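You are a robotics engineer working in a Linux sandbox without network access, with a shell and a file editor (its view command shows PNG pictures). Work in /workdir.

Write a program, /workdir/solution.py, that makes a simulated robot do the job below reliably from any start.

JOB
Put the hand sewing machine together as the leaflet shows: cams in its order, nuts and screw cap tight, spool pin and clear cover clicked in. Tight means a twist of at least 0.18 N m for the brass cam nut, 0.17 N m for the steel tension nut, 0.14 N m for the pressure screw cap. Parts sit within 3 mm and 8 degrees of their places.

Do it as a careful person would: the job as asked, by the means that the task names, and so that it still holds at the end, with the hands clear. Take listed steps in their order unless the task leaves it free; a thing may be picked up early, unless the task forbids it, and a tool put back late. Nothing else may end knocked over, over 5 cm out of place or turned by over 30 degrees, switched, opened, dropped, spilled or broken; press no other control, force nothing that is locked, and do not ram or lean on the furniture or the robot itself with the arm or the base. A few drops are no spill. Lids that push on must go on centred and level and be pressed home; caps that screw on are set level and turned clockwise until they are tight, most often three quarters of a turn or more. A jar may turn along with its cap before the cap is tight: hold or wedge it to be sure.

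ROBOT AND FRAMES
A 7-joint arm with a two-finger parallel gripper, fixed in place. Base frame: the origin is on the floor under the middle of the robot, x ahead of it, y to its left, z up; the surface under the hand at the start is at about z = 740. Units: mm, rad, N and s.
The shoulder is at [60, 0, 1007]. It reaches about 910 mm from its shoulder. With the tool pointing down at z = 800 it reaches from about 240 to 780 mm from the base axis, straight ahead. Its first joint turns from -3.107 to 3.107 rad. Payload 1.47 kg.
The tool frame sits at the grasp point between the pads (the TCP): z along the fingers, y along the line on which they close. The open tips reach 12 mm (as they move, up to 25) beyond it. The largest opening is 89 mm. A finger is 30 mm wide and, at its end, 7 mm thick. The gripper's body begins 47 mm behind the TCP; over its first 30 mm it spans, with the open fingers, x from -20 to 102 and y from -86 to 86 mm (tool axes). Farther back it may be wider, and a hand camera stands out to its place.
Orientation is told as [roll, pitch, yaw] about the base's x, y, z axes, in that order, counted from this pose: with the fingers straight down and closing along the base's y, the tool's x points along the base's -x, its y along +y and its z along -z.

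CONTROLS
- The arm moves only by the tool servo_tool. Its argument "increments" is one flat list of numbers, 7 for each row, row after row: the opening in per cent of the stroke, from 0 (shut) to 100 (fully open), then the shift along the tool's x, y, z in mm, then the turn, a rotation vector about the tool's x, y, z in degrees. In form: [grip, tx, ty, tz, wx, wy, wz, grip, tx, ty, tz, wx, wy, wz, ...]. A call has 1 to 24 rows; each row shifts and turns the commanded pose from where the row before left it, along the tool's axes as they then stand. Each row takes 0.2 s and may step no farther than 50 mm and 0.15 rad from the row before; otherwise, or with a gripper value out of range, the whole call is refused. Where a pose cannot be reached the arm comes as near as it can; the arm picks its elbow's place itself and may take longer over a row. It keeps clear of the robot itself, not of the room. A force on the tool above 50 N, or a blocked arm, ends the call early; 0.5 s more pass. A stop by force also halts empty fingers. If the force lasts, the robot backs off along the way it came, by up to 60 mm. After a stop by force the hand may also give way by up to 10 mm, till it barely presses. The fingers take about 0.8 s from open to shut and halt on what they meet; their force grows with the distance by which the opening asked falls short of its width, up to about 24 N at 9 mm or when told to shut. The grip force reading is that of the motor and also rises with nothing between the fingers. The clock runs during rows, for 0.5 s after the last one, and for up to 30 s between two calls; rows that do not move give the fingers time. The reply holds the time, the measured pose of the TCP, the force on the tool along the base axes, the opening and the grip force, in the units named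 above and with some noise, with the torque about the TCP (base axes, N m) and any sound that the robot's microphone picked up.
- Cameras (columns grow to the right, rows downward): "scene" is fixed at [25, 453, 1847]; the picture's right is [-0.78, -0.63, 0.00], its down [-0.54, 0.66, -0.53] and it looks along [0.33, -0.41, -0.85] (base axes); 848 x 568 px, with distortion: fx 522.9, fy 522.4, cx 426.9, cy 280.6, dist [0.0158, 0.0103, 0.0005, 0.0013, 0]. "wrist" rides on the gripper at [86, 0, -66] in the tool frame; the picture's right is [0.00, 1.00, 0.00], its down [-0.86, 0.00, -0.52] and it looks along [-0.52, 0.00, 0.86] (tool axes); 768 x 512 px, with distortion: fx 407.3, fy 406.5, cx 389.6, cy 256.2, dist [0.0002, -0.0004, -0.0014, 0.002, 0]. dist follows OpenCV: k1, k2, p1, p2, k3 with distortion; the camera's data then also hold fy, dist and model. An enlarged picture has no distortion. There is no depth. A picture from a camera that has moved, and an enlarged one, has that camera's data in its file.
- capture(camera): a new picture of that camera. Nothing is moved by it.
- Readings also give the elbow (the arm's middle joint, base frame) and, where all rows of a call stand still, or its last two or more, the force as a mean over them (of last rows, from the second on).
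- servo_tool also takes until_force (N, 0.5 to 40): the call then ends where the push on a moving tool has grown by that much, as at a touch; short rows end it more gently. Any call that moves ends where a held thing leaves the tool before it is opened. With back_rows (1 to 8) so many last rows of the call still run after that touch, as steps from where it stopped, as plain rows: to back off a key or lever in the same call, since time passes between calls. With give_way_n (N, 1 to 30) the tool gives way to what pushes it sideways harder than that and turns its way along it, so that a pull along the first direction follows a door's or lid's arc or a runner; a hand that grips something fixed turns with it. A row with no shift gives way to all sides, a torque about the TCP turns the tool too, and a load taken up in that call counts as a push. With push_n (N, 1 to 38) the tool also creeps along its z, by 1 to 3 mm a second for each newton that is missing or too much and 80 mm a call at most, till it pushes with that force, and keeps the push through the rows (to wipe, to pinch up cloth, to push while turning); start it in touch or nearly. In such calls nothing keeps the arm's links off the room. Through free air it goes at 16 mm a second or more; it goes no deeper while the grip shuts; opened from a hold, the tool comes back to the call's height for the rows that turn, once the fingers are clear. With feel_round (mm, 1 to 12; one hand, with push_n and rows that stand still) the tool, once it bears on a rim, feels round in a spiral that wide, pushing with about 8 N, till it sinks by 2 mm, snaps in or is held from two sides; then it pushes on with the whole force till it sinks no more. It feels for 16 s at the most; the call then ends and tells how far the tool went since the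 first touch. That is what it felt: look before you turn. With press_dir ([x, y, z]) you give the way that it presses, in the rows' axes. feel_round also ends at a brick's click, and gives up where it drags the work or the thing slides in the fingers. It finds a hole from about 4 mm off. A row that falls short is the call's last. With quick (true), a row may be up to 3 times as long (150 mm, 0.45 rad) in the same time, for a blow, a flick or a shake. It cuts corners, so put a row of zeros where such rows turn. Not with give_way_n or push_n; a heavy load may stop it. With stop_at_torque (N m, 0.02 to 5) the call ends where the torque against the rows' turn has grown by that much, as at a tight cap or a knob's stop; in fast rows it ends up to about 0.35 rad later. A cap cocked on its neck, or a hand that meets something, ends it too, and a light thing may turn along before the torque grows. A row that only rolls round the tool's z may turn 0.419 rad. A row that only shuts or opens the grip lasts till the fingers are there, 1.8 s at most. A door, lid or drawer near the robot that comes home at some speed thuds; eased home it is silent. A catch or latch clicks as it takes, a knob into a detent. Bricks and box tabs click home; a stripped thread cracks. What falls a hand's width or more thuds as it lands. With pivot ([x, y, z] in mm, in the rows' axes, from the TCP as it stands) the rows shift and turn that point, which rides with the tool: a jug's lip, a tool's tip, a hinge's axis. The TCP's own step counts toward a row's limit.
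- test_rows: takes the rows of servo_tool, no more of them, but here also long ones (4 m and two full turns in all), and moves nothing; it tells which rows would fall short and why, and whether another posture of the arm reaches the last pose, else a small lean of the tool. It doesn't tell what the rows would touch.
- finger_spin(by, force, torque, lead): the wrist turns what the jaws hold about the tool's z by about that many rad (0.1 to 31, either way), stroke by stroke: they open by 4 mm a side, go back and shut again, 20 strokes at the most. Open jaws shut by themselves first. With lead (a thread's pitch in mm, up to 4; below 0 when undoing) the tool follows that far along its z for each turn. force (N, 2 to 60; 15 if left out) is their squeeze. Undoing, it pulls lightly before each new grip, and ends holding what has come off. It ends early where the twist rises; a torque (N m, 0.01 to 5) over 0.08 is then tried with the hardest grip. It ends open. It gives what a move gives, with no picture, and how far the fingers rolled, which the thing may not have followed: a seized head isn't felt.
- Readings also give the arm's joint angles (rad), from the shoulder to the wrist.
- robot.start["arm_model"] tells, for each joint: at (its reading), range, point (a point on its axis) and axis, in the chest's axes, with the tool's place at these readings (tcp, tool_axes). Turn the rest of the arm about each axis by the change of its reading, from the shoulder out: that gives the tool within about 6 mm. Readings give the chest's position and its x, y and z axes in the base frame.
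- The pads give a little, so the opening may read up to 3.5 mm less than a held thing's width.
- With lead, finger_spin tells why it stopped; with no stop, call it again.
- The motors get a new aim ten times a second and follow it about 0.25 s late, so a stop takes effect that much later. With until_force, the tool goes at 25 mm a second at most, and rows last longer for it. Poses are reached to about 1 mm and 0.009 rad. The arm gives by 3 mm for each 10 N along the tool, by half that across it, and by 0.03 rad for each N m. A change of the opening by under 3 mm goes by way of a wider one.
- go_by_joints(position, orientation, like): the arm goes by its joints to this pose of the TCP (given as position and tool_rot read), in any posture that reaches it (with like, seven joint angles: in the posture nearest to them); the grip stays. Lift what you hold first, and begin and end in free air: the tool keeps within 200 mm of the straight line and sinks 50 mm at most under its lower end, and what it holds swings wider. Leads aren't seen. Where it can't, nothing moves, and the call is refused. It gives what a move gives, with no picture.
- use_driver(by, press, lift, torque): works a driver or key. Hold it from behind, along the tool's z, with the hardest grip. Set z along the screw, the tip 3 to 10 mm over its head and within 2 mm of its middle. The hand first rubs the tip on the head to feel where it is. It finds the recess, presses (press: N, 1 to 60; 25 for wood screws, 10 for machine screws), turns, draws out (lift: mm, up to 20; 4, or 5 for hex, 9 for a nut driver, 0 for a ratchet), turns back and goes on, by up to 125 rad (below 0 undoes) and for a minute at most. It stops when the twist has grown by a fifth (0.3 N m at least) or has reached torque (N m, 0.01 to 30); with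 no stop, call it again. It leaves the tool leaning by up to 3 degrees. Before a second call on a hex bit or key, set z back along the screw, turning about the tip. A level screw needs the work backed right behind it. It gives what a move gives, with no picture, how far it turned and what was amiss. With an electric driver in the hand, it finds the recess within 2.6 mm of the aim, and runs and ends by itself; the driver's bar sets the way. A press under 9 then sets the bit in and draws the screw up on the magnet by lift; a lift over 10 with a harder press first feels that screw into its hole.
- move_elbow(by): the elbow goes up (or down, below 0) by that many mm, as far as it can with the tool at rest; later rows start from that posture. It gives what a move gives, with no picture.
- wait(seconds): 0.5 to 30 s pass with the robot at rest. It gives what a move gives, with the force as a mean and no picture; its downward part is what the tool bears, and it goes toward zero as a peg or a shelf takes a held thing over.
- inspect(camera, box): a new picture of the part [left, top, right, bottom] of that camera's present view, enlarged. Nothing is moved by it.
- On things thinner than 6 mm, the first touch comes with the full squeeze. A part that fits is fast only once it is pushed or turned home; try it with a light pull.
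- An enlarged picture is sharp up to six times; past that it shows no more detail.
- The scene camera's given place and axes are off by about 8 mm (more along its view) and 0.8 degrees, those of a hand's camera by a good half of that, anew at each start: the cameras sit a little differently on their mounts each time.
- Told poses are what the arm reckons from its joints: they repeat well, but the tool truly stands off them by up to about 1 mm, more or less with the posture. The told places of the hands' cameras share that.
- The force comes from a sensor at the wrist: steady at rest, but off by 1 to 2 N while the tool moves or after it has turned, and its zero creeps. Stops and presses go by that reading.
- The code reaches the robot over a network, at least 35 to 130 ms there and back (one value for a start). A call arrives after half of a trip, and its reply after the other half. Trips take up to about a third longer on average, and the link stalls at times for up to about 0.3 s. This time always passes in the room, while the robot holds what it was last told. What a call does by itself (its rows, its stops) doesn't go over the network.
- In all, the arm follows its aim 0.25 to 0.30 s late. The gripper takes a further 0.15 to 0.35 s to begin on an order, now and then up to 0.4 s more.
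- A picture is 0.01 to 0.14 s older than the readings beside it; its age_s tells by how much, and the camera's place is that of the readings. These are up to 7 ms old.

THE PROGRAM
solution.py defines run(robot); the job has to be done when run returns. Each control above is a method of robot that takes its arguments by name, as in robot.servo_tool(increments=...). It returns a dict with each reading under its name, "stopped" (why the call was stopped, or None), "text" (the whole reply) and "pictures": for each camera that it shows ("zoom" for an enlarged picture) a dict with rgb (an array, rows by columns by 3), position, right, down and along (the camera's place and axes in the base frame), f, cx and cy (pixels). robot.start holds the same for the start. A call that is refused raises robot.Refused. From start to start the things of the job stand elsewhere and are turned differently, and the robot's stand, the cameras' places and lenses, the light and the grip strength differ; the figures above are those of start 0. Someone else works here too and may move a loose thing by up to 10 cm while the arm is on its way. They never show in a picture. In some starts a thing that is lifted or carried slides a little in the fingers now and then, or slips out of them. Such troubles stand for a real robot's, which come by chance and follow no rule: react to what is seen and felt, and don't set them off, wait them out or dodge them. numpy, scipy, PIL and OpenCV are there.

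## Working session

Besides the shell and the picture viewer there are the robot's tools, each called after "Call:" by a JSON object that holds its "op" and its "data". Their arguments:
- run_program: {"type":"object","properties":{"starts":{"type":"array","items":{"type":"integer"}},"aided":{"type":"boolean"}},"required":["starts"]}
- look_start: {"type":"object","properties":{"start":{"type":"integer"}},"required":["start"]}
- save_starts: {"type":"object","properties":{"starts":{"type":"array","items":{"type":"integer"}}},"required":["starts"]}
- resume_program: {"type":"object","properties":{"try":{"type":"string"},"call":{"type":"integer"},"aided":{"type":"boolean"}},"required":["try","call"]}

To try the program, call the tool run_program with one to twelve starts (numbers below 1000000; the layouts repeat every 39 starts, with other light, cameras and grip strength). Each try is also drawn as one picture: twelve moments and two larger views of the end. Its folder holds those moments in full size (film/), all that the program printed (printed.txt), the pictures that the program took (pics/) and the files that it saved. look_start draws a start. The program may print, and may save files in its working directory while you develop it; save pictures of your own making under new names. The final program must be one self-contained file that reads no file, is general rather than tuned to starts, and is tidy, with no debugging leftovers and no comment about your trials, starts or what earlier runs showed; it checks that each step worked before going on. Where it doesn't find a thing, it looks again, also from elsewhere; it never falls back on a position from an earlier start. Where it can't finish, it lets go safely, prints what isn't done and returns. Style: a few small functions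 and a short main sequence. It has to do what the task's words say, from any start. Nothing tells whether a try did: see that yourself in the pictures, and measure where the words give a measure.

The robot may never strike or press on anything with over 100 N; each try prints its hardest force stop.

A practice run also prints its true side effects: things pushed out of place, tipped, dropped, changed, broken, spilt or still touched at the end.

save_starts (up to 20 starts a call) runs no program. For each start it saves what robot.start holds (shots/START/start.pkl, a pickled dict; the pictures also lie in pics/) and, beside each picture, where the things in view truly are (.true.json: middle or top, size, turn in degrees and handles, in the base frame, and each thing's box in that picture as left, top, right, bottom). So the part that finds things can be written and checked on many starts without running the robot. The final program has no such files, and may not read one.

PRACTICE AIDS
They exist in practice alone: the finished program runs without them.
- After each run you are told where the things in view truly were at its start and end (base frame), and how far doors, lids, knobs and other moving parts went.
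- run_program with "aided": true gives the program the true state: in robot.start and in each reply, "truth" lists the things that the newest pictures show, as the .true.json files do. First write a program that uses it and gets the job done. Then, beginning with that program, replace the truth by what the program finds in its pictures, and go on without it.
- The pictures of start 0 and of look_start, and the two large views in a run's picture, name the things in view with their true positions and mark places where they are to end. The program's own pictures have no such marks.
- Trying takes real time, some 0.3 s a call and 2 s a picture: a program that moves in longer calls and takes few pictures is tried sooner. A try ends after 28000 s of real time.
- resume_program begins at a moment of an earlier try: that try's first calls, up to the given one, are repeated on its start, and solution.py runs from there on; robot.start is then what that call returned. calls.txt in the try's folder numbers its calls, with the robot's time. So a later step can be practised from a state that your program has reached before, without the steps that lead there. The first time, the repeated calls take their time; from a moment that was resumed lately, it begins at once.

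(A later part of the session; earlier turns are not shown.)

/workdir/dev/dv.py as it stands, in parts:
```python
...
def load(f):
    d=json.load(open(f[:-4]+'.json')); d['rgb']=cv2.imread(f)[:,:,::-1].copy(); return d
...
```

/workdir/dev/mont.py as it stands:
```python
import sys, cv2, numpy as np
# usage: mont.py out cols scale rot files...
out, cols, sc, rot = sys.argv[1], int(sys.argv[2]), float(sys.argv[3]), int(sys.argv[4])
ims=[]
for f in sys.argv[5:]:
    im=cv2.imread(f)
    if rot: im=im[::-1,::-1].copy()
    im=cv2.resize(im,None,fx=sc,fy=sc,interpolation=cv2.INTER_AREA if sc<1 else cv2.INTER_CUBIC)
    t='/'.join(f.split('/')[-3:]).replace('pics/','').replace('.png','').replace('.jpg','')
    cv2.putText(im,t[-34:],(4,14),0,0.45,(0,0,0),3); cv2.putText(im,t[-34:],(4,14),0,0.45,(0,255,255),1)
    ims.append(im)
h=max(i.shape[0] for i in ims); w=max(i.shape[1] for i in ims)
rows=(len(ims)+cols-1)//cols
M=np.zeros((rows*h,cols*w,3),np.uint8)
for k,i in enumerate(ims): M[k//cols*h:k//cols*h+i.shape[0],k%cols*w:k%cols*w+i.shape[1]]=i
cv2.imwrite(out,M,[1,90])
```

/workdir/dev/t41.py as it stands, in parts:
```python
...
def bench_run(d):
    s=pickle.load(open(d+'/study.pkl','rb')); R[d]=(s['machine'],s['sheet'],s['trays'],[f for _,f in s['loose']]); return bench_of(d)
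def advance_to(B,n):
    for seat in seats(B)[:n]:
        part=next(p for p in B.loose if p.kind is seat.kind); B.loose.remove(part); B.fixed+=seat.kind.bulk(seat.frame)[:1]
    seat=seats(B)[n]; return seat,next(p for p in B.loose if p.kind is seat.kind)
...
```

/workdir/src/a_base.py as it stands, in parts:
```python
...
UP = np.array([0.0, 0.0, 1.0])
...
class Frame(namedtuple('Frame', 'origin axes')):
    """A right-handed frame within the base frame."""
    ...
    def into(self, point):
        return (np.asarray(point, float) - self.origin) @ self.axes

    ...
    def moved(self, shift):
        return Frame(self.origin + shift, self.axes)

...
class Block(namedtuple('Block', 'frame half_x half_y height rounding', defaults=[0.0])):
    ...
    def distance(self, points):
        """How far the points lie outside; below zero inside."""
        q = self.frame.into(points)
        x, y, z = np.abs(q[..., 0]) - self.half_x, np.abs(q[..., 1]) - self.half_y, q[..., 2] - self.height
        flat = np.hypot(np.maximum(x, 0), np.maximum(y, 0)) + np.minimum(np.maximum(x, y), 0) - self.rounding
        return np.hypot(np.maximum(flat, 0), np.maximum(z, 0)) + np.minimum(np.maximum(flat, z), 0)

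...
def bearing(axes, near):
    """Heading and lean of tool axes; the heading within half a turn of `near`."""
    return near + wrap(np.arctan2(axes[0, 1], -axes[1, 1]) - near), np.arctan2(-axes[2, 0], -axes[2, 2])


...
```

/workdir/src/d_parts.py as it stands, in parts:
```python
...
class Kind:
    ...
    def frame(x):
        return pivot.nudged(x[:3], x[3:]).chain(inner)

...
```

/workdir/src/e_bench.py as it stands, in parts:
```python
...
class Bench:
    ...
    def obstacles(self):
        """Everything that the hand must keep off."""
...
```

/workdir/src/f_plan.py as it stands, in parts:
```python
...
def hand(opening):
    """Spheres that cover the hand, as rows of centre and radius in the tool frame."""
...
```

```bash
cd /workdir; cat src/g_skills.py src/h_job.py dev/tail.py
```

```text
# ---------------------------------------------------------------- handling a part

def holding(arm, kind):
    return -4 - 4 * (kind in CAMS) < arm.width - kind.width < 2 and arm.opening < arm.width


def check_hold(arm, part):
    if not holding(arm, part.kind):
        raise Failed(f'the {part.kind.name} is not in the fingers')


def sight(bench, part, grasp):
    """Hover over a part, and measure it from close by."""
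    arm, kind, (point, heading, lean) = bench.arm, part.kind, pose_for(grasp.start, grasp.hold)
    arm.rise()
    arm.opening = kind.width + GAP
    if not arm.travel(point + 85 * UP, heading, lean):
        raise Failed(f'the arm did not get to the {kind.name}')
    pivot = Frame(kind.middle(grasp.start), np.eye(3))
    view = arm.look_at(pivot.origin, 22 + np.hypot(kind.radius, kind.height / 2))
    spread = (10, 10, 0, 0, 0, 0.15 * bool(kind.period or not grasp.start.upright))
    frame, support = bench.vet(kind, view, *locate(kind, view, grasp.start, pivot, spread))
    if support < LIKELY:
        raise Failed(f'the {kind.name} is not where it was seen')
    return frame


def take(bench, part, grasp):
    """Close the fingers on a part."""
    arm, kind = bench.arm, part.kind
    part.shunned.append(pose_for(grasp.start, grasp.hold)[1])
    frame = sight(bench, part, grasp)
    point, heading, lean = pose_for(frame, grasp.hold)
    above = frame.out(kind.edges[:, 0])[:, 2].max() + 12 + fingertip(kind.width) * np.cos(lean) + 15 * abs(np.sin(lean))
    if arm.steer([*point[:2], above], heading, lean, until_force=8):
        arm.advance((point[2] - arm.tool.origin[2]) * UP, 5)
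    if arm.tool.origin[2] > point[2] + 2:
        raise Failed(f'the way to the {kind.name} is blocked')
    arm.grip(0)
    check_hold(arm, part)
    hold = arm.tool.relate(frame)
    part.hold, part.frame = Frame(hold.origin * [1, 0, 1], hold.axes), None
    part.guesses.insert(0, frame)
    part.shunned.pop()


def feel_hold(arm, part):
    """Measure the hold anew, since a part may slide in the fingers."""
    kind, expected = part.kind, arm.tool.chain(part.hold)
    pivot = Frame(expected.out(0, 0, kind.grip[1]), turn(arm.heading))
    view = arm.look_at(expected.out(0, 0, min(kind.height / 2, 25)), 40)
    frame, support = locate(kind, view, expected, pivot, (7, 0.9, 7, 0, 0.22, 0.15 * bool(kind.period or not expected.upright)))
    if support > LIKELY:
        part.hold = arm.tool.relate(frame)


def present(bench, part, goal, way):
    """Carry a part to `goal`, which lies in free air, arriving against the direction `way`."""
    arm, pose = bench.arm, pose_for(goal.moved(8 * way), part.hold)
    poses = route(bench, part, (arm.point, arm.heading, arm.lean), pose)
    arrived = arm.travel(*pose) if poses is None else arm.follow(poses[1:])
    check_hold(arm, part)
    if not arrived:
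        raise Failed(f'the {part.kind.name} could not be carried there')
    feel_hold(arm, part)
    arm.steer(*pose_for(goal, part.hold))
    check_hold(arm, part)


def release(arm, part):
    arm.grip(max(arm.width, part.kind.width) + GAP - 1)
    arm.move(arm.point + 24 * UP, step=12)
    part.hold = None


def put_down(bench, part, frame):
    """Set a held part down gently at a frame."""
    present(bench, part, frame.moved(18 * UP), UP)
    bench.arm.advance(-22 * UP, 3)
    release(bench.arm, part)
    part.guesses.insert(0, frame)


def let_go(bench, part):
    """Put back what is still held, and take the hand away."""
    arm = bench.arm
    if part.hold and holding(arm, part.kind):
        try:
            put_down(bench, part, part.guesses[0])
        except Failed:
            arm.advance(-400 * UP * holding(arm, part.kind), 3)
    release(arm, part)
    arm.rise()
    part.frame = None


# ---------------------------------------------------------------- fitting the parts
# A seat has the frame that its part is to have, and these lengths along that frame's axis: `mouth`, where the part's
# foot meets the post or hole, and `slack`, how far short of its place the part may be let go.

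Seat = namedtuple('Seat', 'kind frame mouth slack fasten')


def lift_of(arm, part, seat):
    """How far the held part is short of its seat."""
    return seat.frame.into(arm.tool.out(part.hold.origin))[2]


def thread_on(arm, part, seat):
    """Slide a part on to its post or into its hole, feeling for the way where it catches; True if it went."""
    inward = -seat.frame.axes[:, 2]
    for _ in range(3):
        arm.advance(inward * (lift_of(arm, part, seat) - max(seat.slack - 5, -1)), 6)
        if holding(arm, part.kind) and lift_of(arm, part, seat) > seat.slack:
            arm.press(inward, 8, feel_round=3)
        check_hold(arm, part)
        if lift_of(arm, part, seat) <= seat.slack:
            return True
    return False


def click(arm, part, seat):
    """Press a part home till it is heard to snap in."""
    for force in (18, 28):
        if 'snap' not in arm.heard:
            arm.press(-UP, force)
    return 'snap' in arm.heard


def tighten(arm, part, seat):
    """Run a nut down in light strokes, and tighten it with the full grip."""
    kind, ahead, lift = part.kind, azimuth(seat.frame.origin), max(lift_of(arm, part, seat), 0)
    for _ in range(26):
        arm.grip(kind.width + 6)
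        arm.move(seat.frame.out(0, 0, lift + kind.grip[0] + 1 + fingertip(kind.width)), lean=0)
        arm.roll(ahead + 1.9, 0.41)
        arm.grip(kind.width - 5.5)
        if not arm.roll(ahead - 1.5, 0.41, stop_at_torque=0.11):
            arm.grip(0)
            if not arm.roll(arm.heading - 0.8, 0.05, stop_at_torque=TIGHT):
                return True
        lift = max(lift - (ahead + 1.9 - arm.heading) / (2 * np.pi), 0)
    return False


def seats(bench):
    """The leaflet's steps, in their order."""
    steps = [(CASE, (*WELL, 39.5), 54.7, 14, None), (BOBBIN, (*WELL, 42), 55, 12.5, None), (PLATE, (*WELL, 54.7), BED, 2, None)]
    steps += [(kind, (SHAFT, 0, 225 + 8 * k), 277, 3, None) for k, kind in enumerate(bench.cams)]
    steps += [(BRASS_NUT, (SHAFT, 0, 265), 277, 7.5, tighten), (COVER, (SHAFT, 0, 225), 277, 4, click),
              (DISC, (TENSION, 0, 225.5), 262, 8.5, None), (DISC, (TENSION, 0, 230.5), 262, 8, None),
              (CUP, (TENSION, 0, 235), 262, 3, None), (CAP, (STUD, 0, 225.5), 237, 6, tighten),
              (STEEL_NUT, (TENSION, 0, 251), 262, 7.5, tighten), (PIN, (PIN_HOLE, 0, 211), 223, 6, click),
              (FELT, (PIN_HOLE, 0, 225), 291, 14, None), (SPOOL, (PIN_HOLE, 0, 230), 291, 4, None)]
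    upright = [Seat(kind, bench.machine.nudged(place, np.zeros(3)), top - place[2], *rest) for kind, place, top, *rest in steps]
    return upright + [Seat(HANDLE, bench.machine.nudged([197.5, -58, 140.7], [0, QUARTER, 0]), 51, 2, None)]


def on_post(seat, frame):
    """How far short of its seat a part is that sits on its post or in its hole; None if it is elsewhere."""
    x, y, lift = seat.frame.into(frame.origin)
    return lift if np.hypot(x, y) < 4 and -3 < lift < seat.mouth and frame.axes[:, 2] @ seat.frame.axes[:, 2] > 0.9 else None


def look_on_post(bench, seat, view=None):
    """The best fit of a part on its post, and its support."""
    kind, frame = seat.kind, seat.frame
    view = view or bench.peer(frame.out(0, 0, (seat.mouth + kind.height) / 2), 10 + kind.radius + (seat.mouth + kind.height) / 3)
    frame, support = bench.vet(kind, view, *locate(kind, view, frame, frame, (1.9, 1.9, seat.mouth, 0, 0, kind.period / 2)))
    return frame, support * (on_post(seat, frame) is not None)


def search(bench, part, seat):
    """Fits of a missing part: on its post, where it last lay, where the table has changed, and at the other guesses."""
    kind = part.kind
    yield look_on_post(bench, seat)
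    yield bench.examine(kind, part.guesses[:1])
    for place in bench.changes():
        yield bench.examine(kind, [kind.resting(place, 0, rest) for rest in kind.rests], 24)
    for frame in part.guesses[1:8]:
        yield bench.examine(kind, [frame])


def grasp_for(bench, part, seat):
    """A grasp that takes a part to its seat, or None after moving the part to where it is easier to grasp."""
    kind, goal = part.kind, seat.frame.moved(max(seat.slack - 4, 1) * seat.frame.axes[:, 2])
    grasp = plan(bench, part, goal, kind.period)
    if grasp:
        return grasp
    for rest, place in product(kind.rests[:2], bench.free_spots()):
        grasp = plan(bench, part, kind.resting(place, azimuth(place), rest), 0)
        if grasp:
            take(bench, part, grasp)
            return put_down(bench, part, grasp.goal)
    raise Failed(f'the {kind.name} cannot be grasped')


def install(bench, part, seat, grasp):
    """Take a part, fit it, let it go, and look where it is."""
    arm, kind, outward = bench.arm, part.kind, seat.frame.axes[:, 2]
    take(bench, part, grasp)
    goal, lift = Frame(seat.frame.origin, grasp.goal.axes), on_post(seat, part.guesses[0])
    if lift is not None:
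        arm.steer(*pose_for(goal.moved((lift + 2 * bool(kind.period)) * outward), part.hold), until_force=10)
    else:
        present(bench, part, goal.moved((seat.mouth + 9) * outward), outward)
    if not thread_on(arm, part, seat):
        arm.advance((seat.mouth + 17 - lift_of(arm, part, seat)) * outward, 15)
        present(bench, part, goal.moved((seat.mouth + 9) * outward), outward)
        if not thread_on(arm, part, seat):
            arm.advance((seat.mouth + 9 - lift_of(arm, part, seat)) * outward, 15)
            raise Failed(f'the {kind.name} does not go on')
    part.fast = bool(seat.fasten and seat.fasten(arm, part, seat))
    release(arm, part)
    arm.move(within_reach(arm.point + 60 * UP, arm.heading, arm.lean))
    view = arm.look_at(kind.middle(seat.frame), 25 + kind.radius + kind.height / 3)
    part.frame = best_of([look_on_post(bench, seat, view)])


def in_place(part, seat):
    lift, period = on_post(seat, part.frame), part.kind.period
    askew = period and abs(wrap(part.frame.yaw - seat.frame.yaw, period))
    return lift is not None and lift < 2.8 and askew < 0.1 and (part.fast or not seat.fasten)


def do_step(bench, seat):
    """Work at one step of the leaflet until its part is seen to be in place."""
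    part = next(part for part in bench.loose if part.kind is seat.kind)
    bench.arm.heard = ''
    for _ in range(9):
        try:
            part.frame = part.frame or best_of(search(bench, part, seat))
            if not part.frame:
                raise Failed(f'the {part.kind.name} was not found')
            if in_place(part, seat):
                bench.loose.remove(part)
                bench.fixed += part.kind.bulk(seat.frame)[:1]
                return True
            grasp = grasp_for(bench, part, seat)
            if grasp:
                install(bench, part, seat, grasp)
        except Failed as trouble:
            print(f'trying again: {trouble}')
            let_go(bench, part)
    return False


def run(robot):
    arm = Arm(robot)
    try:
        bench = Bench(arm)
        steps = seats(bench)
        while steps and do_step(bench, steps[0]):
            steps.pop(0)
        print('not fitted: ' + ', '.join(seat.kind.name for seat in steps) if steps else 'the machine is put together')
    except (Failed, robot.Refused) as trouble:
        print(f'the machine is not put together: {trouble}')
    arm.rise()


# ======================= development only =======================
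import time, pickle, traceback, sys
np.set_printoptions(suppress=True, precision=1, linewidth=200)
PROBE=True; LOG = open('log.txt', 'w'); SHOTS = []; STATE = dict(truth={}, t=0, t0=time.time(), call=0, n=0)
NAME={'bobbin':'orange bobbin','cover plate':'bobbin cover plate','clear cover':'clear cam cover','screw cap':'pressure screw cap','spool felt':'red spool felt','thread spool':'teal thread spool','crank handle':'wooden crank handle'}
def tn(k): return NAME.get(k.name,k.name.replace(' cam',' stitch cam') if k.name.endswith('cam') else k.name)
def log(*a): print('%6.1f #%d'%(STATE['t'],STATE['call']),*a,file=LOG,flush=True)
class Spy:
    def __init__(s,r): s.r=r; s.start=r.start; s.Refused=r.Refused
    def __getattr__(s,n):
        def f(**k):
            try: r=getattr(s.r,n)(**k)
            except s.Refused as e: log('REFUSED',n,str(e)[:200]); raise
            STATE['call']+=1; STATE['t']=r.get('time_s',STATE['t'])
            if r.get('pictures'): STATE['truth']=r.get('truth',[])
            if 'position' in r:
                t=[l for l in r['text'].split('\n')[8:] if not l.startswith(('chest','joint','elbow','stops so'))]
                t=' / '.join(t).replace("the force on the tool changed by as much as was asked; the commanded pose now lies on the row's line, as far along as the tool got",'touch').replace('; the commanded pose is now the measured one','')
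                o={a:b for a,b in k.items() if a not in('increments','position','orientation','like','press_dir')}
                log('   .',n[:5],len(k.get('increments',[]))//7,o or '',np.array(r['position']),'F',np.array(r['wrist_force']),'Tz',r['wrist_torque'][2],'w',r['gripper_width'],r['grip_force'],'j',np.array(r['joint angles'])[[2,4,6]],'|',t[:260])
            return r
        return f
def spy(name):
    def wrap_(g):
        inner=globals()[name]; globals()[name]=lambda *a,**k: g(inner,*a,**k)
    return wrap_
@spy('locate')
def _(f,kind,view,expected,pivot,spread,*a,**k):
    t0=time.process_time(); out=f(kind,view,expected,pivot,spread,*a,**k); fr,sup=out[:2]; who=sys._getframe(2).f_code.co_name; STATE['n']+=1
    if who.startswith('<'): who=sys._getframe(3).f_code.co_name
    d=(fr.origin-expected.origin)@pivot.axes; rv=np.degrees(Rotation.from_matrix(fr.axes@expected.axes.T).as_rotvec()@pivot.axes)
    tt=[t for t in STATE['truth'] if t['name'].startswith(tn(kind))]; tr=''
    if tt:
        t=min(tt,key=lambda t:np.linalg.norm(fr.origin-t['centre'])); tr='truth-fit %s tilt %s'%((np.array(t['centre'])-fr.out(0,0,kind.height/2))@pivot.axes,t.get('tilt'))
    log('LOC',STATE['n'],who,kind.name,'d',d,'rot',rv,'sup %.2f'%sup,tr,'cpu %.1f'%(time.process_time()-t0))
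    im=view.rgb.copy()
    for F,c in((expected,(255,0,0)),(fr,(0,255,0))):
        for p in view.pixel(kind.outline(F,view.eye.origin)[:,0]): cv2.circle(im,(int(np.clip(p[0],-99,999)*16),int(np.clip(p[1],-99,999)*16)),30,c,-1,cv2.LINE_AA,4)
    im=cv2.resize(im,(384,256),interpolation=cv2.INTER_AREA)
    for c,w in(((0,0,0),3),((255,255,0),1)): cv2.putText(im,'%d #%d %s %s %.2f'%(STATE['n'],STATE['call'],who,kind.name,sup),(2,14),0,0.5,c,w,cv2.LINE_AA)
    cv2.imwrite('loc_%03d_%s_%s.jpg'%(STATE['n'],who,kind.name.replace(' ','')),im[:,:,::-1])
    pickle.dump(dict(kind=kind.name,tool=tuple(view.tool),eye=tuple(view.eye),expected=tuple(expected),pivot=tuple(pivot),spread=spread,found=tuple(fr),sup=sup,truth=tt,call=STATE['call'],who=who,white=STATE.get('white'),n=STATE['n'],
        pic=dict(png=cv2.imencode('.png',view.rgb)[1],f=view.focal[0],cx=view.centre[0],cy=view.centre[1])),open('loc_%03d.pkl'%STATE['n'],'wb'))
    return out
@spy('plan')
def _(f,bench,part,*a,**k):
    t0=time.process_time(); g=f(bench,part,*a,**k); s=None
    if g:
        p0,p1=pose_for(g.start,g.hold),pose_for(g.goal,g.hold); s='h %.2f lean %.2f -> h %.2f lean %.2f foot %s'%(p0[1]-azimuth(p0[0]),p0[2],p1[1]-azimuth(p1[0]),p1[2],g.hold.origin)
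    log('PLAN',part.kind.name,bench.machine.into(part.frame.origin),'zaxis %.1f'%part.frame.axes[2,2],s,'cpu %.1f'%(time.process_time()-t0)); return g
@spy('route')
def _(f,bench,part,*a,**k):
    t0=time.process_time(); g=f(bench,part,*a,**k)
    log('ROUTE',g is not None and 'top %.0f len %.0f'%(g[:,2].max()-TABLE,np.linalg.norm(np.diff(g[:,:3],axis=0),axis=1).sum()),'cpu %.1f'%(time.process_time()-t0)); return g
@spy('do_step')
def _(f,bench,seat):
    log('=== STEP',seat.kind.name,'real %d'%(time.time()-STATE['t0'])); STATE['bench']=bench
    if PROBE: log('PROBE before'); look_on_post(bench,seat)
    ok=f(bench,seat)
    if PROBE and ok: log('PROBE after'); look_on_post(bench,seat)
    return ok
@spy('let_go')
def _(f,bench,part):
    log('FAILED',sys.exc_info()[1]); return f(bench,part)
@spy('lift_of')
def _(f,arm,part,seat):
    v=f(arm,part,seat)
    if STATE.get('lift')!=(STATE['call']): log('     lift %.1f xy'%v,seat.frame.into(arm.tool.out(part.hold.origin))[:2])
    STATE['lift']=STATE['call']; return v
_study=Bench.study
def study(self,views):
    _study(self,views); STATE['white']=self.white; STATE['views']=views
    log('STUDY',self.machine.origin,'%.2f'%np.degrees(self.machine.yaw),self.arm.mount.origin,[c.name[0] for c in self.cams])
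Bench.study=study
_stock=Bench.take_stock
def stock(self):
    _stock(self); views=STATE['views']
    log('STOCK',[(p.kind.name,p.frame and self.machine.into(p.frame.origin)[:2].round().tolist()) for p in self.loose])
    pickle.dump(dict(machine=tuple(self.machine),sheet=tuple(self.sheet),trays=[tuple(t) for t in self.trays],mount=tuple(self.arm.mount),white=self.white,tools=[tuple(v.tool) for v in views],loose=[(p.kind.name,p.frame and tuple(p.frame)) for p in self.loose]),open('study.pkl','wb'))
    im=np.nan_to_num(mosaic(views,self.machine.out(grid(np.arange(-500,620,1.2),np.arange(340,-250,-1.2),14)))).clip(0,255).astype(np.uint8)
    for p in self.loose:
        if p.frame:
            q=self.machine.into(p.frame.origin); q=(int((q[0]+500)/1.2),int((340-q[1])/1.2)); cv2.circle(im,q,2,(255,0,255),-1); cv2.putText(im,p.kind.name[:9],(q[0]-20,q[1]-16),0,0.38,(0,0,255),1,cv2.LINE_AA)
    cv2.imwrite('study.jpg',im[:,:,::-1])
Bench.take_stock=stock
_changes=Bench.changes
def changes(self):
    c=_changes(self); log('CHANGES',self.machine.into(c).round().tolist()); return c
Bench.changes=changes
_run=run
def run(robot):
    try: _run(Spy(robot))
    except Exception: log(traceback.format_exc()); print(traceback.format_exc()[-600:])
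    b=STATE.get('bench'); log('END real %d'%(time.time()-STATE['t0']),b and [p.kind.name for p in b.loose])
```

```bash
cd /workdir; grep -h -B1 "go_by" runs/024_start*/log.txt | cut -c1-230 | head -20; grep -n "FAILED" runs/024_start8/log.txt | head -30; cat dev/sup.py; ls runs | tail -12; du -sh runs; df -h /workdir | tail -1
```

```text
   5.0 #1    . servo 22  [ 354.6   57.6 1160.3] F [2.1 1.7 0.3] Tz -0.01 w 88.8 0.1 j [-0.3 -0.2  0.2] | 
   6.4 #2    . go_by 0  [ 354.5   58.1 1159.8] F [2.3 1.6 0.5] Tz -0.02 w 88.8 0.1 j [ 0.  0. -0.] | 
--
   5.4 #1    . servo 24  [ 360.2   16.  1159.6] F [-1.3  2.8  0.1] Tz 0.0 w 88.9 0.0 j [ 0.4  0.2 -0.3] | 
   6.9 #2    . go_by 0  [ 359.7   15.3 1160.2] F [-1.5  1.7  0.2] Tz 0.01 w 88.9 0.1 j [ 0. -0. -0.] | 
--
   4.5 #1    . servo 19  [ 222.1  251.9 1160.8] F [ 1.4 -1.9  5.9] Tz 0.0 w 88.8 0.1 j [-0. -0.  0.] | 
   5.4 #2    . go_by 0  [ 222.2  252.1 1159.7] F [ 1.5 -2.1  6.1] Tz 0.0 w 88.8 0.0 j [-0. -0.  0.] | 
--
   5.0 #1    . servo 22  [ 349.4   77.7 1160.3] F [ 0.6 -0.5 -1.3] Tz -0.01 w 88.7 0.0 j [-0.2 -0.1  0.2] | 
   6.3 #2    . go_by 0  [ 349.6   78.  1160.3] F [ 0.3 -0.6 -0.8] Tz -0.02 w 88.7 0.1 j [0. 0. 0.] | 
121: 174.9 #129 FAILED the bobbin case is not in the fingers
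193: 274.4 #199 FAILED the arm did not get to the bobbin
206: 289.4 #210 FAILED the arm did not get to the bobbin
258: 358.5 #252 FAILED the cover plate is not in the fingers
767:1036.4 #667 FAILED the steel tension nut is not in the fingers
1033:1427.3 #903 FAILED the way to the crank handle is blocked
1077:1501.9 #953 FAILED the way to the crank handle is blocked
1120:1573.7 #1002 FAILED the way to the crank handle is blocked
1167:1660.5 #1054 FAILED the way to the crank handle is blocked
1217:1753.7 #1109 FAILED the way to the crank handle is blocked
1264:1840.8 #1161 FAILED the way to the crank handle is blocked
1311:1926.0 #1213 FAILED the way to the crank handle is blocked
1363:2015.0 #1269 FAILED the way to the crank handle is blocked
import re,glob,sys,collections
D=collections.defaultdict(lambda: collections.defaultdict(list))
for d in sum([glob.glob('/workdir/runs/%s_start*'%a) for a in sys.argv[1:]],[]):
    tag=None; stock=False
    for l in open(d+'/log.txt'):
        if 'STOCK' in l: stock=True
        if 'PROBE' in l: tag=l.split()[-1]
        m=re.search(r'LOC \d+ (\S+) (.*?) d \[(.*?)\] rot .* sup (\S+)',l)
        if m:
            who,kind,dd,s=m.groups(); dz=float(dd.split()[2]); k=kind.split()[-1] if kind.endswith(' cam') else kind
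            if who=='look_on_post':
                if tag: D[k][tag].append('%s(%.0f)'%(s[1:],dz)); tag=None
                else: D[k]['post'].append('%s(%.0f)'%(s[1:],dz))
            elif who=='examine':
                if not stock: D[k]['stock'].append(s[1:])
            else: D[k][who].append(s[1:])
for k,v in D.items():
    print(k)
    for w,x in v.items():
        if w in('stock','sight','feel_hold') : x=sorted(x)[:9]
        print('   ',w,' '.join(x[:16]))
021_start10
021_start20
021_start3
022_start0
022_start10
022_start20
022_start3
023_start10
024_start1
024_start10
024_start3
024_start8
2.6G	runs
/dev/vda        252G  4.1G   78G   5% /
```

```bash
cd /workdir; cat dev/mock.py | head -80; cat dev/t26.py; cat dev/t41.py; cat dev/ed.py dev/ev.py
```

```text
from dv import *
import t26
exec(source())
st=pickle.load(open('shots/0/start.pkl','rb'))
class Robot:
    start=st; Refused=KeyError
    def __init__(s): s.p=np.array(st['position'],float); s.R=Rotation.from_euler('xyz',st['tool_rot']).as_matrix()@np.diag([-1.,1,-1]); s.w=88.8; s.j=st['joint angles'][6]; s.n=0
    def rep(s,stop=None): s.n+=1; return dict(position=s.p.tolist(),tool_rot=Rotation.from_matrix(s.R@np.diag([-1.,1,-1])).as_euler('xyz').tolist(),gripper_width=s.w,grip_force=24,stopped=stop,text='heard: snap',wrist_force=[0,0,0],wrist_torque=[0,0,0],**{'joint angles':[0]*6+[s.j]},pictures=dict(wrist=st['pictures']['wrist'],zoom=st['pictures']['wrist']))
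    def servo_tool(s,increments,**k):
        for r in np.reshape(increments,(-1,7)):
            assert np.linalg.norm(r[1:4])<=50 and np.linalg.norm(r[4:])<=(24.0 if abs(r[1:6]).max()<1e-9 else 8.59),r
            s.p=s.p+s.R@r[1:4]; s.R=s.R@Rotation.from_rotvec(r[4:],degrees=True).as_matrix(); s.j+=np.radians(r[6]); s.w=max(r[0]*.888,CUR[0])
        return s.rep('torque' if 'stop_at_torque' in k else None)
    def go_by_joints(s,position,orientation,like): s.p=np.array(position); s.R=Rotation.from_euler('xyz',orientation).as_matrix()@np.diag([-1.,1,-1]); s.j=like[6]; return s.rep()
    def wait(s,**k): return s.rep()
    def capture(s,**k): return s.rep()
    def inspect(s,camera,box): assert 0<=box[0]<box[2]<=768 and 0<=box[1]<box[3]<=512,box; return s.rep()
CUR=[0]
def init(B,arm):
    M,S,TR,F=t26.R['runs/014_start0']
    B.arm=arm; B.machine=Frame(*M); B.sheet=Frame(*S); B.trays=[Frame(*t) for t in TR]; B.loose=[Part(k) for k in KINDS]; B.fixed=[]; B.cams=CAMS; B.white=np.zeros(3)
    for p,f in zip(B.loose,F): p.guesses=[Frame(*f)]
    B.take_stock(); B.first_views=B.look_around(); print(B.changes())
Bench.__init__=init; _l=locate; _p=take
def locate(kind,view,expected,*a):
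    t=time.time(); out=_l(kind,view,expected,*a); T.append(time.time()-t); return (expected,1.0,*out[2:])
def take(b,part,g): CUR[0]=part.kind.width; return _p(b,part,g)
discord=lambda *a:np.zeros(1); T=[]
r=Robot(); run(r); print('calls',r.n,'locate s',np.round(T,1))
from dv import *
exec(source())
R={**pickle.load(open('dev/det0.pkl','rb')),**pickle.load(open('dev/det1.pkl','rb'))}
order=[CAMS[i] for i in (0,4,2,3,1)]
def bench_of(d):
    M,S,TR,F=R[d]
    B=Bench.__new__(Bench); B.machine=Frame(*M); B.sheet=Frame(*S); B.trays=[Frame(*t) for t in TR]; B.loose=[Part(k) for k in KINDS]; B.fixed=[]; B.cams=order
    for p,f in zip(B.loose,F):
        p.frame=Frame(*f) if f else None
        if p.kind.perch or p.kind is PIN:
            height, radius = (15, 19) if p.kind is PIN else (p.kind.perch, 10)
            B.fixed.append(Block(Frame(B.on_floor(p.frame.origin), np.eye(3)), 0, 0, height, radius))
    return B
if __name__=='__main__':
  for i,d in enumerate(sorted(R)):
    if i%2!=int(sys.argv[1]): continue
    B=bench_of(d); out=[]; tp=[]; tr=[]; tops=[]
    for seat in seats(B):
        kind=seat.kind; part=next(p for p in B.loose if p.kind is kind)
        goal=seat.frame.moved(max(seat.slack-4,1)*seat.frame.axes[:,2])
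        t0=time.time(); g=plan(B,part,goal,kind.period); tp.append(time.time()-t0); tag=''
        if not g:
            tag='*%s'%B.machine.into(part.frame.origin)[:2].round()
            for rest,place in product(kind.rests[:2],B.free_spots()):
                g=plan(B,part,kind.resting(place,azimuth(place),rest),0)
                if g: break
            if g:
                part.frame=g.goal; g=plan(B,part,goal,kind.period)
                if not g: tag+='NO2'
        if not g: out.append(f'NONE {seat.kind.name}{tag}')
        else:
            p0=pose_for(g.start,g.hold); o=seat.frame.axes[:,2]; p1=pose_for(Frame(seat.frame.origin+(seat.mouth+17)*o,g.goal.axes),g.hold)
            if tag or abs(p0[2])>.01 or abs(p1[2])>.01: out.append(f'{seat.kind.name[:3]}{seat.kind.name[-2:]}{tag} {p0[2]:.1f}/{p1[2]:.1f}')
            part.hold,part.frame=g.hold,None
            t0=time.time(); r=route(B,part,p0,p1); tr.append(time.time()-t0)
            tops.append('--' if r is None else '%.0f'%(r[:,2].max()-max(p0[0][2],p1[0][2])))
        B.loose.remove(part); B.fixed+=kind.bulk(seat.frame)[:1]
    print(d[9:],'plan %.1f route %.1f'%(max(tp),max(tr)),', '.join(out),'\n     ',' '.join(tops),flush=True)
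from t26 import *
def bench_run(d):
    s=pickle.load(open(d+'/study.pkl','rb')); R[d]=(s['machine'],s['sheet'],s['trays'],[f for _,f in s['loose']]); return bench_of(d)
def advance_to(B,n):
    for seat in seats(B)[:n]:
        part=next(p for p in B.loose if p.kind is seat.kind); B.loose.remove(part); B.fixed+=seat.kind.bulk(seat.frame)[:1]
    seat=seats(B)[n]; return seat,next(p for p in B.loose if p.kind is seat.kind)
def why(B,part):
    kind=part.kind; blocks=B.obstacles()+B.floors(); sp=hand(kind.width+GAP)
    shifts,depths=np.array(list(product([0,-4,4,-8,8,-11,11],np.linspace(0,kind.grip[1]-kind.grip[0],4)))).T
    for pitch in np.arange(-9,9)*np.pi/32:
        best=(-999,)
        for notch in range(36):
            feet=np.c_[shifts,0*shifts,fingertip(kind.width)-depths]-kind.grip[1]*attitude(0,pitch)[2]
            axes=part.frame.axes@attitude(notch*NOTCH,pitch); h,l=bearing(axes,azimuth(part.frame.origin)); pts=part.frame.origin-feet@axes.T
            c=clearance(blocks,sp,pts,h,l,10); f=c.min(0).argmax(); w,e=skeleton(pts[f],h,l)[:2]
            best=max(best,(c[:,f].min().round(1),notch,'%.2f'%(h-azimuth(part.frame.origin)),shifts[f],[(int(k),round(blocks[k].height),float(c[k,f].round(1))) for k in np.nonzero(c[:,f]<6)[0]][:4],B.machine.into(w).round(),round(np.linalg.norm(w-SHOULDER))))
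        print('%.2f'%pitch,*best)
if __name__=='__main__':
    B=bench_run(sys.argv[1]); n=int(sys.argv[2]); seat,part=advance_to(B,n)
    print(part.kind.name,B.machine.into(part.frame.origin),B.machine.into(SHOULDER)); why(B,part)
def sub(f,*pairs):
    f='/workdir/'+f; s=open(f).read()
    for a,b in pairs:
        assert a in s,(f,a)
        s=s.replace(a,b)
    open(f,'w').write(s)
import sys,re
# events: lines before each FAILED
n=int(sys.argv[2]) if len(sys.argv)>2 else 3; pat=sys.argv[3] if len(sys.argv)>3 else ''
L=open(f'/workdir/runs/{sys.argv[1]}/log.txt').read().split('\n'); seen={}
for i,l in enumerate(L):
    if 'FAILED' in l and pat in l:
        m=l.split('FAILED')[1]; seen[m]=seen.get(m,0)+1
        if seen[m]>2 or ('grasped' in m and seen[m]>1): continue
        for k in L[max(i-n,0):i+1]: print(re.sub(r' +',' ',re.sub(r'Tz \S+|cpu \S+','',k))[:230])
        print()
```

```bash
cd /workdir; sed -n 1018,1034p runs/024_start8/log.txt | cut -c1-250; sed -n 1068,1078p runs/024_start8/log.txt | cut -c1-250;  sed -n 1110,1121p runs/024_start8/log.txt | cut -c1-250; ls runs/024_start8/loc_*crank*.jpg; ls runs/024_start8 | grep -v loc_
```

```text
1406.9 #890    . wait 0 {'seconds': 0.5} [ 603.7   38.9 1136.9] F [0.1 0.3 0.3] Tz -0.03 w 88.7 0.1 j [-0.5 -0.1  0. ] | 
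1409.4 #892    . servo 4  [ 725.7  140.2 1131.6] F [0.  0.5 0.4] Tz -0.05 w 88.7 0.1 j [-0.5  0.2 -0.1] | 
1410.5 #893    . wait 0 {'seconds': 0.5} [ 725.7  140.2 1131.5] F [0.  0.4 0.3] Tz -0.05 w 88.7 0.0 j [-0.5  0.2 -0.1] | 
1410.5 #894 CHANGES [[230.0, 5.0, 0.0], [-390.0, 63.0, 9.0], [9.0, 12.0, 60.0], [-359.0, 134.0, 9.0], [-394.0, -145.0, 9.0], [-167.0, -60.0, 60.0]]
1412.6 #895    . servo 4  [ 635.9   38.  1152. ] F [0.1 0.1 0.3] Tz -0.01 w 88.7 0.0 j [-0.5  0.2 -0.3] | 
1413.6 #896    . wait 0 {'seconds': 0.5} [ 635.9   37.9 1152.3] F [ 0.1  0.1 -0.3] Tz -0.01 w 88.7 0.0 j [-0.5  0.2 -0.3] | 
1413.6 #897 LOC 137 examine crank handle d [29.1 -3.9  0. ] rot [  0.  -0. 135.] sup 0.71 truth-fit [-0.4  0.1 -0.3] tilt 92 cpu 3.6
1413.6 #897 LOC 138 examine crank handle d [-1.4  1.1  0. ] rot [ 0. -0.  0.] sup 0.36 truth-fit [-12.6  12.8 -14.1] tilt 92 cpu 0.1
1413.6 #897 PLAN crank handle [236.2   5.2  11.2] zaxis 0.0 h -1.19 lean 0.59 -> h -1.11 lean 0.59 foot [-24.8  -0.   36. ] cpu 0.5
1420.3 #898    . servo 1  [ 637.1   38.7 1151.2] F [-0.2  0.2  0. ] Tz -0.01 w 29.2 0.0 j [-0.5  0.2 -0.3] | 
1422.9 #899    . servo 10  [ 553.1  211.4 1121.4] F [ 0.2 -0.4  0.4] Tz -0.01 w 29.2 0.1 j [-0.4  0.7  1. ] | 
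1423.8 #900    . move_ 0 {'by': 300} [ 553.4  210.9 1120.7] F [ 0.2 -0.1  0.2] Tz 0.01 w 29.2 0.0 j [-0.4  0.7  1. ] | out of reach, approached as far as the arm can: row 1
1425.8 #901    . servo 7  [553.6 210.5 853.3] F [ 0.2 -0.5 -0.1] Tz 0.01 w 29.2 0.2 j [-0.5  0.7  0.6] | 
1425.8 #902 LOC 139 sight crank handle d [-0.5  0.2  0. ] rot [0.  0.  0.3] sup 0.55 truth-fit [-0.  -0.3 -0.4] tilt 92 cpu 0.1
1427.3 #903    . servo 3 {'until_force': 8} [554.2 211.3 846.2] F [1.1 0.3 0.2] Tz 0.08 w 28.7 0.0 j [-0.4  0.7  0.6] | stopped in row 1: touch
1427.3 #903 FAILED the way to the crank handle is blocked
1428.5 #904    . servo 1  [554.1 210.6 846.5] F [0.8 0.3 0.5] Tz 0.03 w 34.9 0.1 j [-0.4  0.7  0.6] | 
1481.9 #946 LOC 143 examine crank handle d [-1.  -2.6  0. ] rot [-0.  0.  0.] sup 0.42 truth-fit [-14.1  15.4 -14.1] tilt 92 cpu 0.1
1481.9 #946 PLAN crank handle [236.3   4.6  11.2] zaxis 0.0 h 1.96 lean -0.88 -> h 2.03 lean -0.88 foot [15.9  0.  41.5] cpu 0.6
1489.4 #947    . servo 1  [ 636.8   38.8 1150.7] F [ 0.   0.  -0.3] Tz -0.01 w 29.2 0.0 j [-0.7  0.2 -0.3] | 
1493.6 #948    . servo 18  [ 548.7  206.7 1120.6] F [0.3 0.6 1.2] Tz 0.1 w 29.2 0.1 j [-0.4  1.  -2.1] | 
1495.6 #949    . servo 7  [554.8 209.1 850.5] F [0.3 0.7 1.3] Tz 0.08 w 29.2 0.2 j [-0.4  0.9 -2.5] | 
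1495.6 #950 LOC 144 sight crank handle d [ 0.6  0.5 -0. ] rot [ 0.   0.  -0.2] sup 0.94 truth-fit [-0.7  0.1 -0.3] tilt 92 cpu 0.1
1498.4 #951    . servo 3 {'until_force': 8} [554.8 209.6 799.7] F [-0.1 -0.1  0. ] Tz -0.01 w 29.2 0.0 j [-0.4  0.9 -2.6] | 
1499.2 #952    . servo 1  [555.8 209.7 800.2] F [ 0.2  0.1 -0.2] Tz 0.02 w 29.2 0.0 j [-0.4  0.9 -2.6] | 
1501.9 #953    . servo 9 {'until_force': 5} [555.8 210.4 767.5] F [-0.1 -0.3  0.9] Tz -0.01 w 29.2 0.0 j [-0.4  0.9 -2.6] | stopped in row 9: touch
1501.9 #953 FAILED the way to the crank handle is blocked
1502.9 #954    . servo 1  [555.8 210.4 767.4] F [0.1 0.  0.1] Tz 0.0 w 35.2 0.1 j [-0.4  0.9 -2.6] | 
1559.5 #995    . wait 0 {'seconds': 0.5} [ 634.2   38.1 1149.7] F [-0.5 -0.6 -1. ] Tz -0.02 w 88.4 0.2 j [-0.5  0.2 -0.3] | 
1559.5 #996 LOC 147 examine crank handle d [28.7 -3.7  0. ] rot [  0.  -0. 135.] sup 0.71 truth-fit [-0.  -0.1 -0.3] tilt 92 cpu 4.3
1559.5 #996 LOC 148 examine crank handle d [-0.4 -0.4  0. ] rot [-0. -0.  0.] sup 0.36 truth-fit [-13.6  14.3 -14.1] tilt 92 cpu 0.1
1559.5 #996 PLAN crank handle [235.8   5.   11.2] zaxis 0.0 h -1.19 lean 0.59 -> h -1.11 lean 0.59 foot [-24.8  -0.   36. ] cpu 0.6
1566.4 #997    . servo 1  [ 634.2   38.1 1149.8] F [-0.7 -0.3 -1.3] Tz -0.03 w 28.7 0.0 j [-0.5  0.2 -0.3] | 
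1569.0 #998    . servo 10  [ 551.8  211.5 1119.6] F [-0.1 -0.8 -1.3] Tz -0.06 w 28.7 0.0 j [-0.5  0.7  1. ] | 
1570.3 #999    . move_ 0 {'by': 300} [ 551.8  211.  1118.8] F [-0.4 -0.5 -1.4] Tz -0.07 w 28.7 0.0 j [-0.1  0.6  1.1] | out of reach, approached as far as the arm can: row 1
1572.3 #1000    . servo 7  [552.2 211.9 852. ] F [-0.2 -0.4 -0.8] Tz -0.06 w 28.7 0.0 j [-0.1  0.6  0.8] | 
1572.3 #1001 LOC 149 sight crank handle d [-0.3  0.6  0. ] rot [0.  0.  0.6] sup 0.59 truth-fit [ 0.1 -0.8 -0.3] tilt 92 cpu 0.1
1573.7 #1002    . servo 3 {'until_force': 8} [553.3 211.5 848. ] F [1.5 0.5 0.6] Tz 0.08 w 28.7 0.0 j [-0.1  0.6  0.8] | stopped in row 1: touch
1573.7 #1002 FAILED the way to the crank handle is blocked
1574.9 #1003    . servo 1  [552.8 212.  848.4] F [1.7 0.6 0.8] Tz 0.1 w 34.9 0.1 j [-0.1  0.5  0.8] | 
runs/024_start8/loc_001_examine_crankhandle.jpg
runs/024_start8/loc_131_look_on_post_crankhandle.jpg
runs/024_start8/loc_132_sight_crankhandle.jpg
runs/024_start8/loc_133_feel_hold_crankhandle.jpg
runs/024_start8/loc_134_look_on_post_crankhandle.jpg
runs/024_start8/loc_135_look_on_post_crankhandle.jpg
runs/024_start8/loc_136_examine_crankhandle.jpg
runs/024_start8/loc_137_examine_crankhandle.jpg
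runs/024_start8/loc_138_examine_crankhandle.jpg
runs/024_start8/loc_139_sight_crankhandle.jpg
runs/024_start8/loc_140_look_on_post_crankhandle.jpg
runs/024_start8/loc_141_examine_crankhandle.jpg
runs/024_start8/loc_142_examine_crankhandle.jpg
runs/024_start8/loc_143_examine_crankhandle.jpg
runs/024_start8/loc_144_sight_crankhandle.jpg
runs/024_start8/loc_145_look_on_post_crankhandle.jpg
runs/024_start8/loc_146_examine_crankhandle.jpg
runs/024_start8/loc_147_examine_crankhandle.jpg
runs/024_start8/loc_148_examine_crankhandle.jpg
runs/024_start8/loc_149_sight_crankhandle.jpg
runs/024_start8/loc_150_look_on_post_crankhandle.jpg
runs/024_start8/loc_151_examine_crankhandle.jpg
runs/024_start8/loc_152_examine_crankhandle.jpg
runs/024_start8/loc_153_examine_crankhandle.jpg
runs/024_start8/loc_154_examine_crankhandle.jpg
runs/024_start8/loc_155_examine_crankhandle.jpg
runs/024_start8/loc_156_sight_crankhandle.jpg
runs/024_start8/loc_157_look_on_post_crankhandle.jpg
runs/024_start8/loc_158_examine_crankhandle.jpg
runs/024_start8/loc_159_examine_crankhandle.jpg
runs/024_start8/loc_160_examine_crankhandle.jpg
runs/024_start8/loc_161_examine_crankhandle.jpg
runs/024_start8/loc_162_examine_crankhandle.jpg
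runs/024_start8/loc_163_sight_crankhandle.jpg
runs/024_start8/loc_164_look_on_post_crankhandle.jpg
runs/024_start8/loc_165_examine_crankhandle.jpg
runs/024_start8/loc_166_examine_crankhandle.jpg
runs/024_start8/loc_167_examine_crankhandle.jpg
runs/024_start8/loc_168_examine_crankhandle.jpg
runs/024_start8/loc_169_examine_crankhandle.jpg
runs/024_start8/loc_170_sight_crankhandle.jpg
runs/024_start8/loc_171_look_on_post_crankhandle.jpg
runs/024_start8/loc_172_examine_crankhandle.jpg
runs/024_start8/loc_173_examine_crankhandle.jpg
runs/024_start8/loc_174_examine_crankhandle.jpg
runs/024_start8/loc_175_examine_crankhandle.jpg
runs/024_start8/loc_176_examine_crankhandle.jpg
runs/024_start8/loc_177_sight_crankhandle.jpg
runs/024_start8/loc_178_look_on_post_crankhandle.jpg
runs/024_start8/loc_179_examine_crankhandle.jpg
runs/024_start8/loc_180_examine_crankhandle.jpg
runs/024_start8/loc_181_examine_crankhandle.jpg
runs/024_start8/loc_182_examine_crankhandle.jpg
runs/024_start8/loc_183_examine_crankhandle.jpg
runs/024_start8/loc_184_examine_crankhandle.jpg
runs/024_start8/loc_185_examine_crankhandle.jpg
runs/024_start8/loc_186_sight_crankhandle.jpg
calls.txt
film
film.png
log.txt
pics
printed.txt
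solution.py
study.jpg
study.pkl
```

```bash
cd /workdir; ls runs/024_start8/film; python3 dev/mont.py v/a.jpg 2 1.4 0 runs/024_start8/loc_139_sight_crankhandle.jpg runs/024_start8/loc_144_sight_crankhandle.jpg runs/024_start8/loc_137_examine_crankhandle.jpg runs/024_start8/loc_134_look_on_post_crankhandle.jpg
cat > dev/t43.py <<'E'
from t41 import *
B=bench_run('runs/024_start8'); seat,part=advance_to(B,18)
M=B.machine
d=pickle.load(open('runs/024_start8/loc_139.pkl','rb')); tool=Frame(*d['tool']); tool=tool.moved(-7*UP)
print(M.into(tool.origin), M.axes.T@tool.axes)
h,l=bearing(tool.axes,0.3); print(h,l)
sp=hand(29.2); blocks=[b for b in B.obstacles() if b.distance(tool.origin)<300]
c=tool.out(sp[:,:3])
for b in blocks:
    r=b.distance(c)-sp[:,3]
    if r.min()<40: print(M.into(b.frame.origin).round(),b[1:],r.min().round(1),sp[r.argmin()],M.into(c[r.argmin()]).round())
for q in [(197,-58,140),(249,-58,140),(180,0,252),(180,63,170),(200,16,205),(200,-68,205),(180,-63,230)]: print(q,tool.into(M.out(q)).round())
E
python3 dev/t43.py
```

```text
00_0s.png
01_54s.png
02_118s.png
03_184s.png
04_283s.png
05_439s.png
06_716s.png
07_882s.png
08_1088s.png
09_1342s.png
10_1654s.png
11_2019s.png
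[226.45   4.31 106.15] [[ 0.83 -0.   -0.55]
 [-0.   -1.    0.  ]
 [-0.55 -0.   -0.83]]
-0.7875926535897928 0.585
[41. -0. 30.] (145.2, 101.0, 30.25, 0.0) 35.6 [-11.5   18.1   21.36   3.5 ] [205. -14.  95.]
[169.  -0. 126.] (11.0, 30.0, 126.0, 0.0) 21.5 [-11.5   18.1   21.36   3.5 ] [205. -14.  95.]
[169.  -0. 122.] (11.0, 48.0, 122.0, 0.0) 21.5 [-11.5   18.1   21.36   3.5 ] [205. -14.  95.]
[169.  -0. 115.] (11.0, 63.0, 115.0, 0.0) 21.5 [-11.5   18.1   21.36   3.5 ] [205. -14.  95.]
[190. -26. 102.] (10.0, 42.0, 102.5, 0.0) 1.5 [-11.5   18.1   21.36   3.5 ] [205. -14.  95.]
[225. -58.  73.] (25.0, 5.0, 73.0, 0.0) 3.6 [  0.    36.6  -37.14  17.  ] [247. -32. 137.]
(197, -58, 140) [-43.  62. -12.]
(249, -58, 140) [  0.  62. -41.]
(180, 0, 252) [-119.    5.  -96.]
(180, 63, 170) [-74. -58. -27.]
(200, 16, 205) [-77. -12. -68.]
(200, -68, 205) [-76.  72. -68.]
(180, -63, 230) [-107.   68.  -78.]
```

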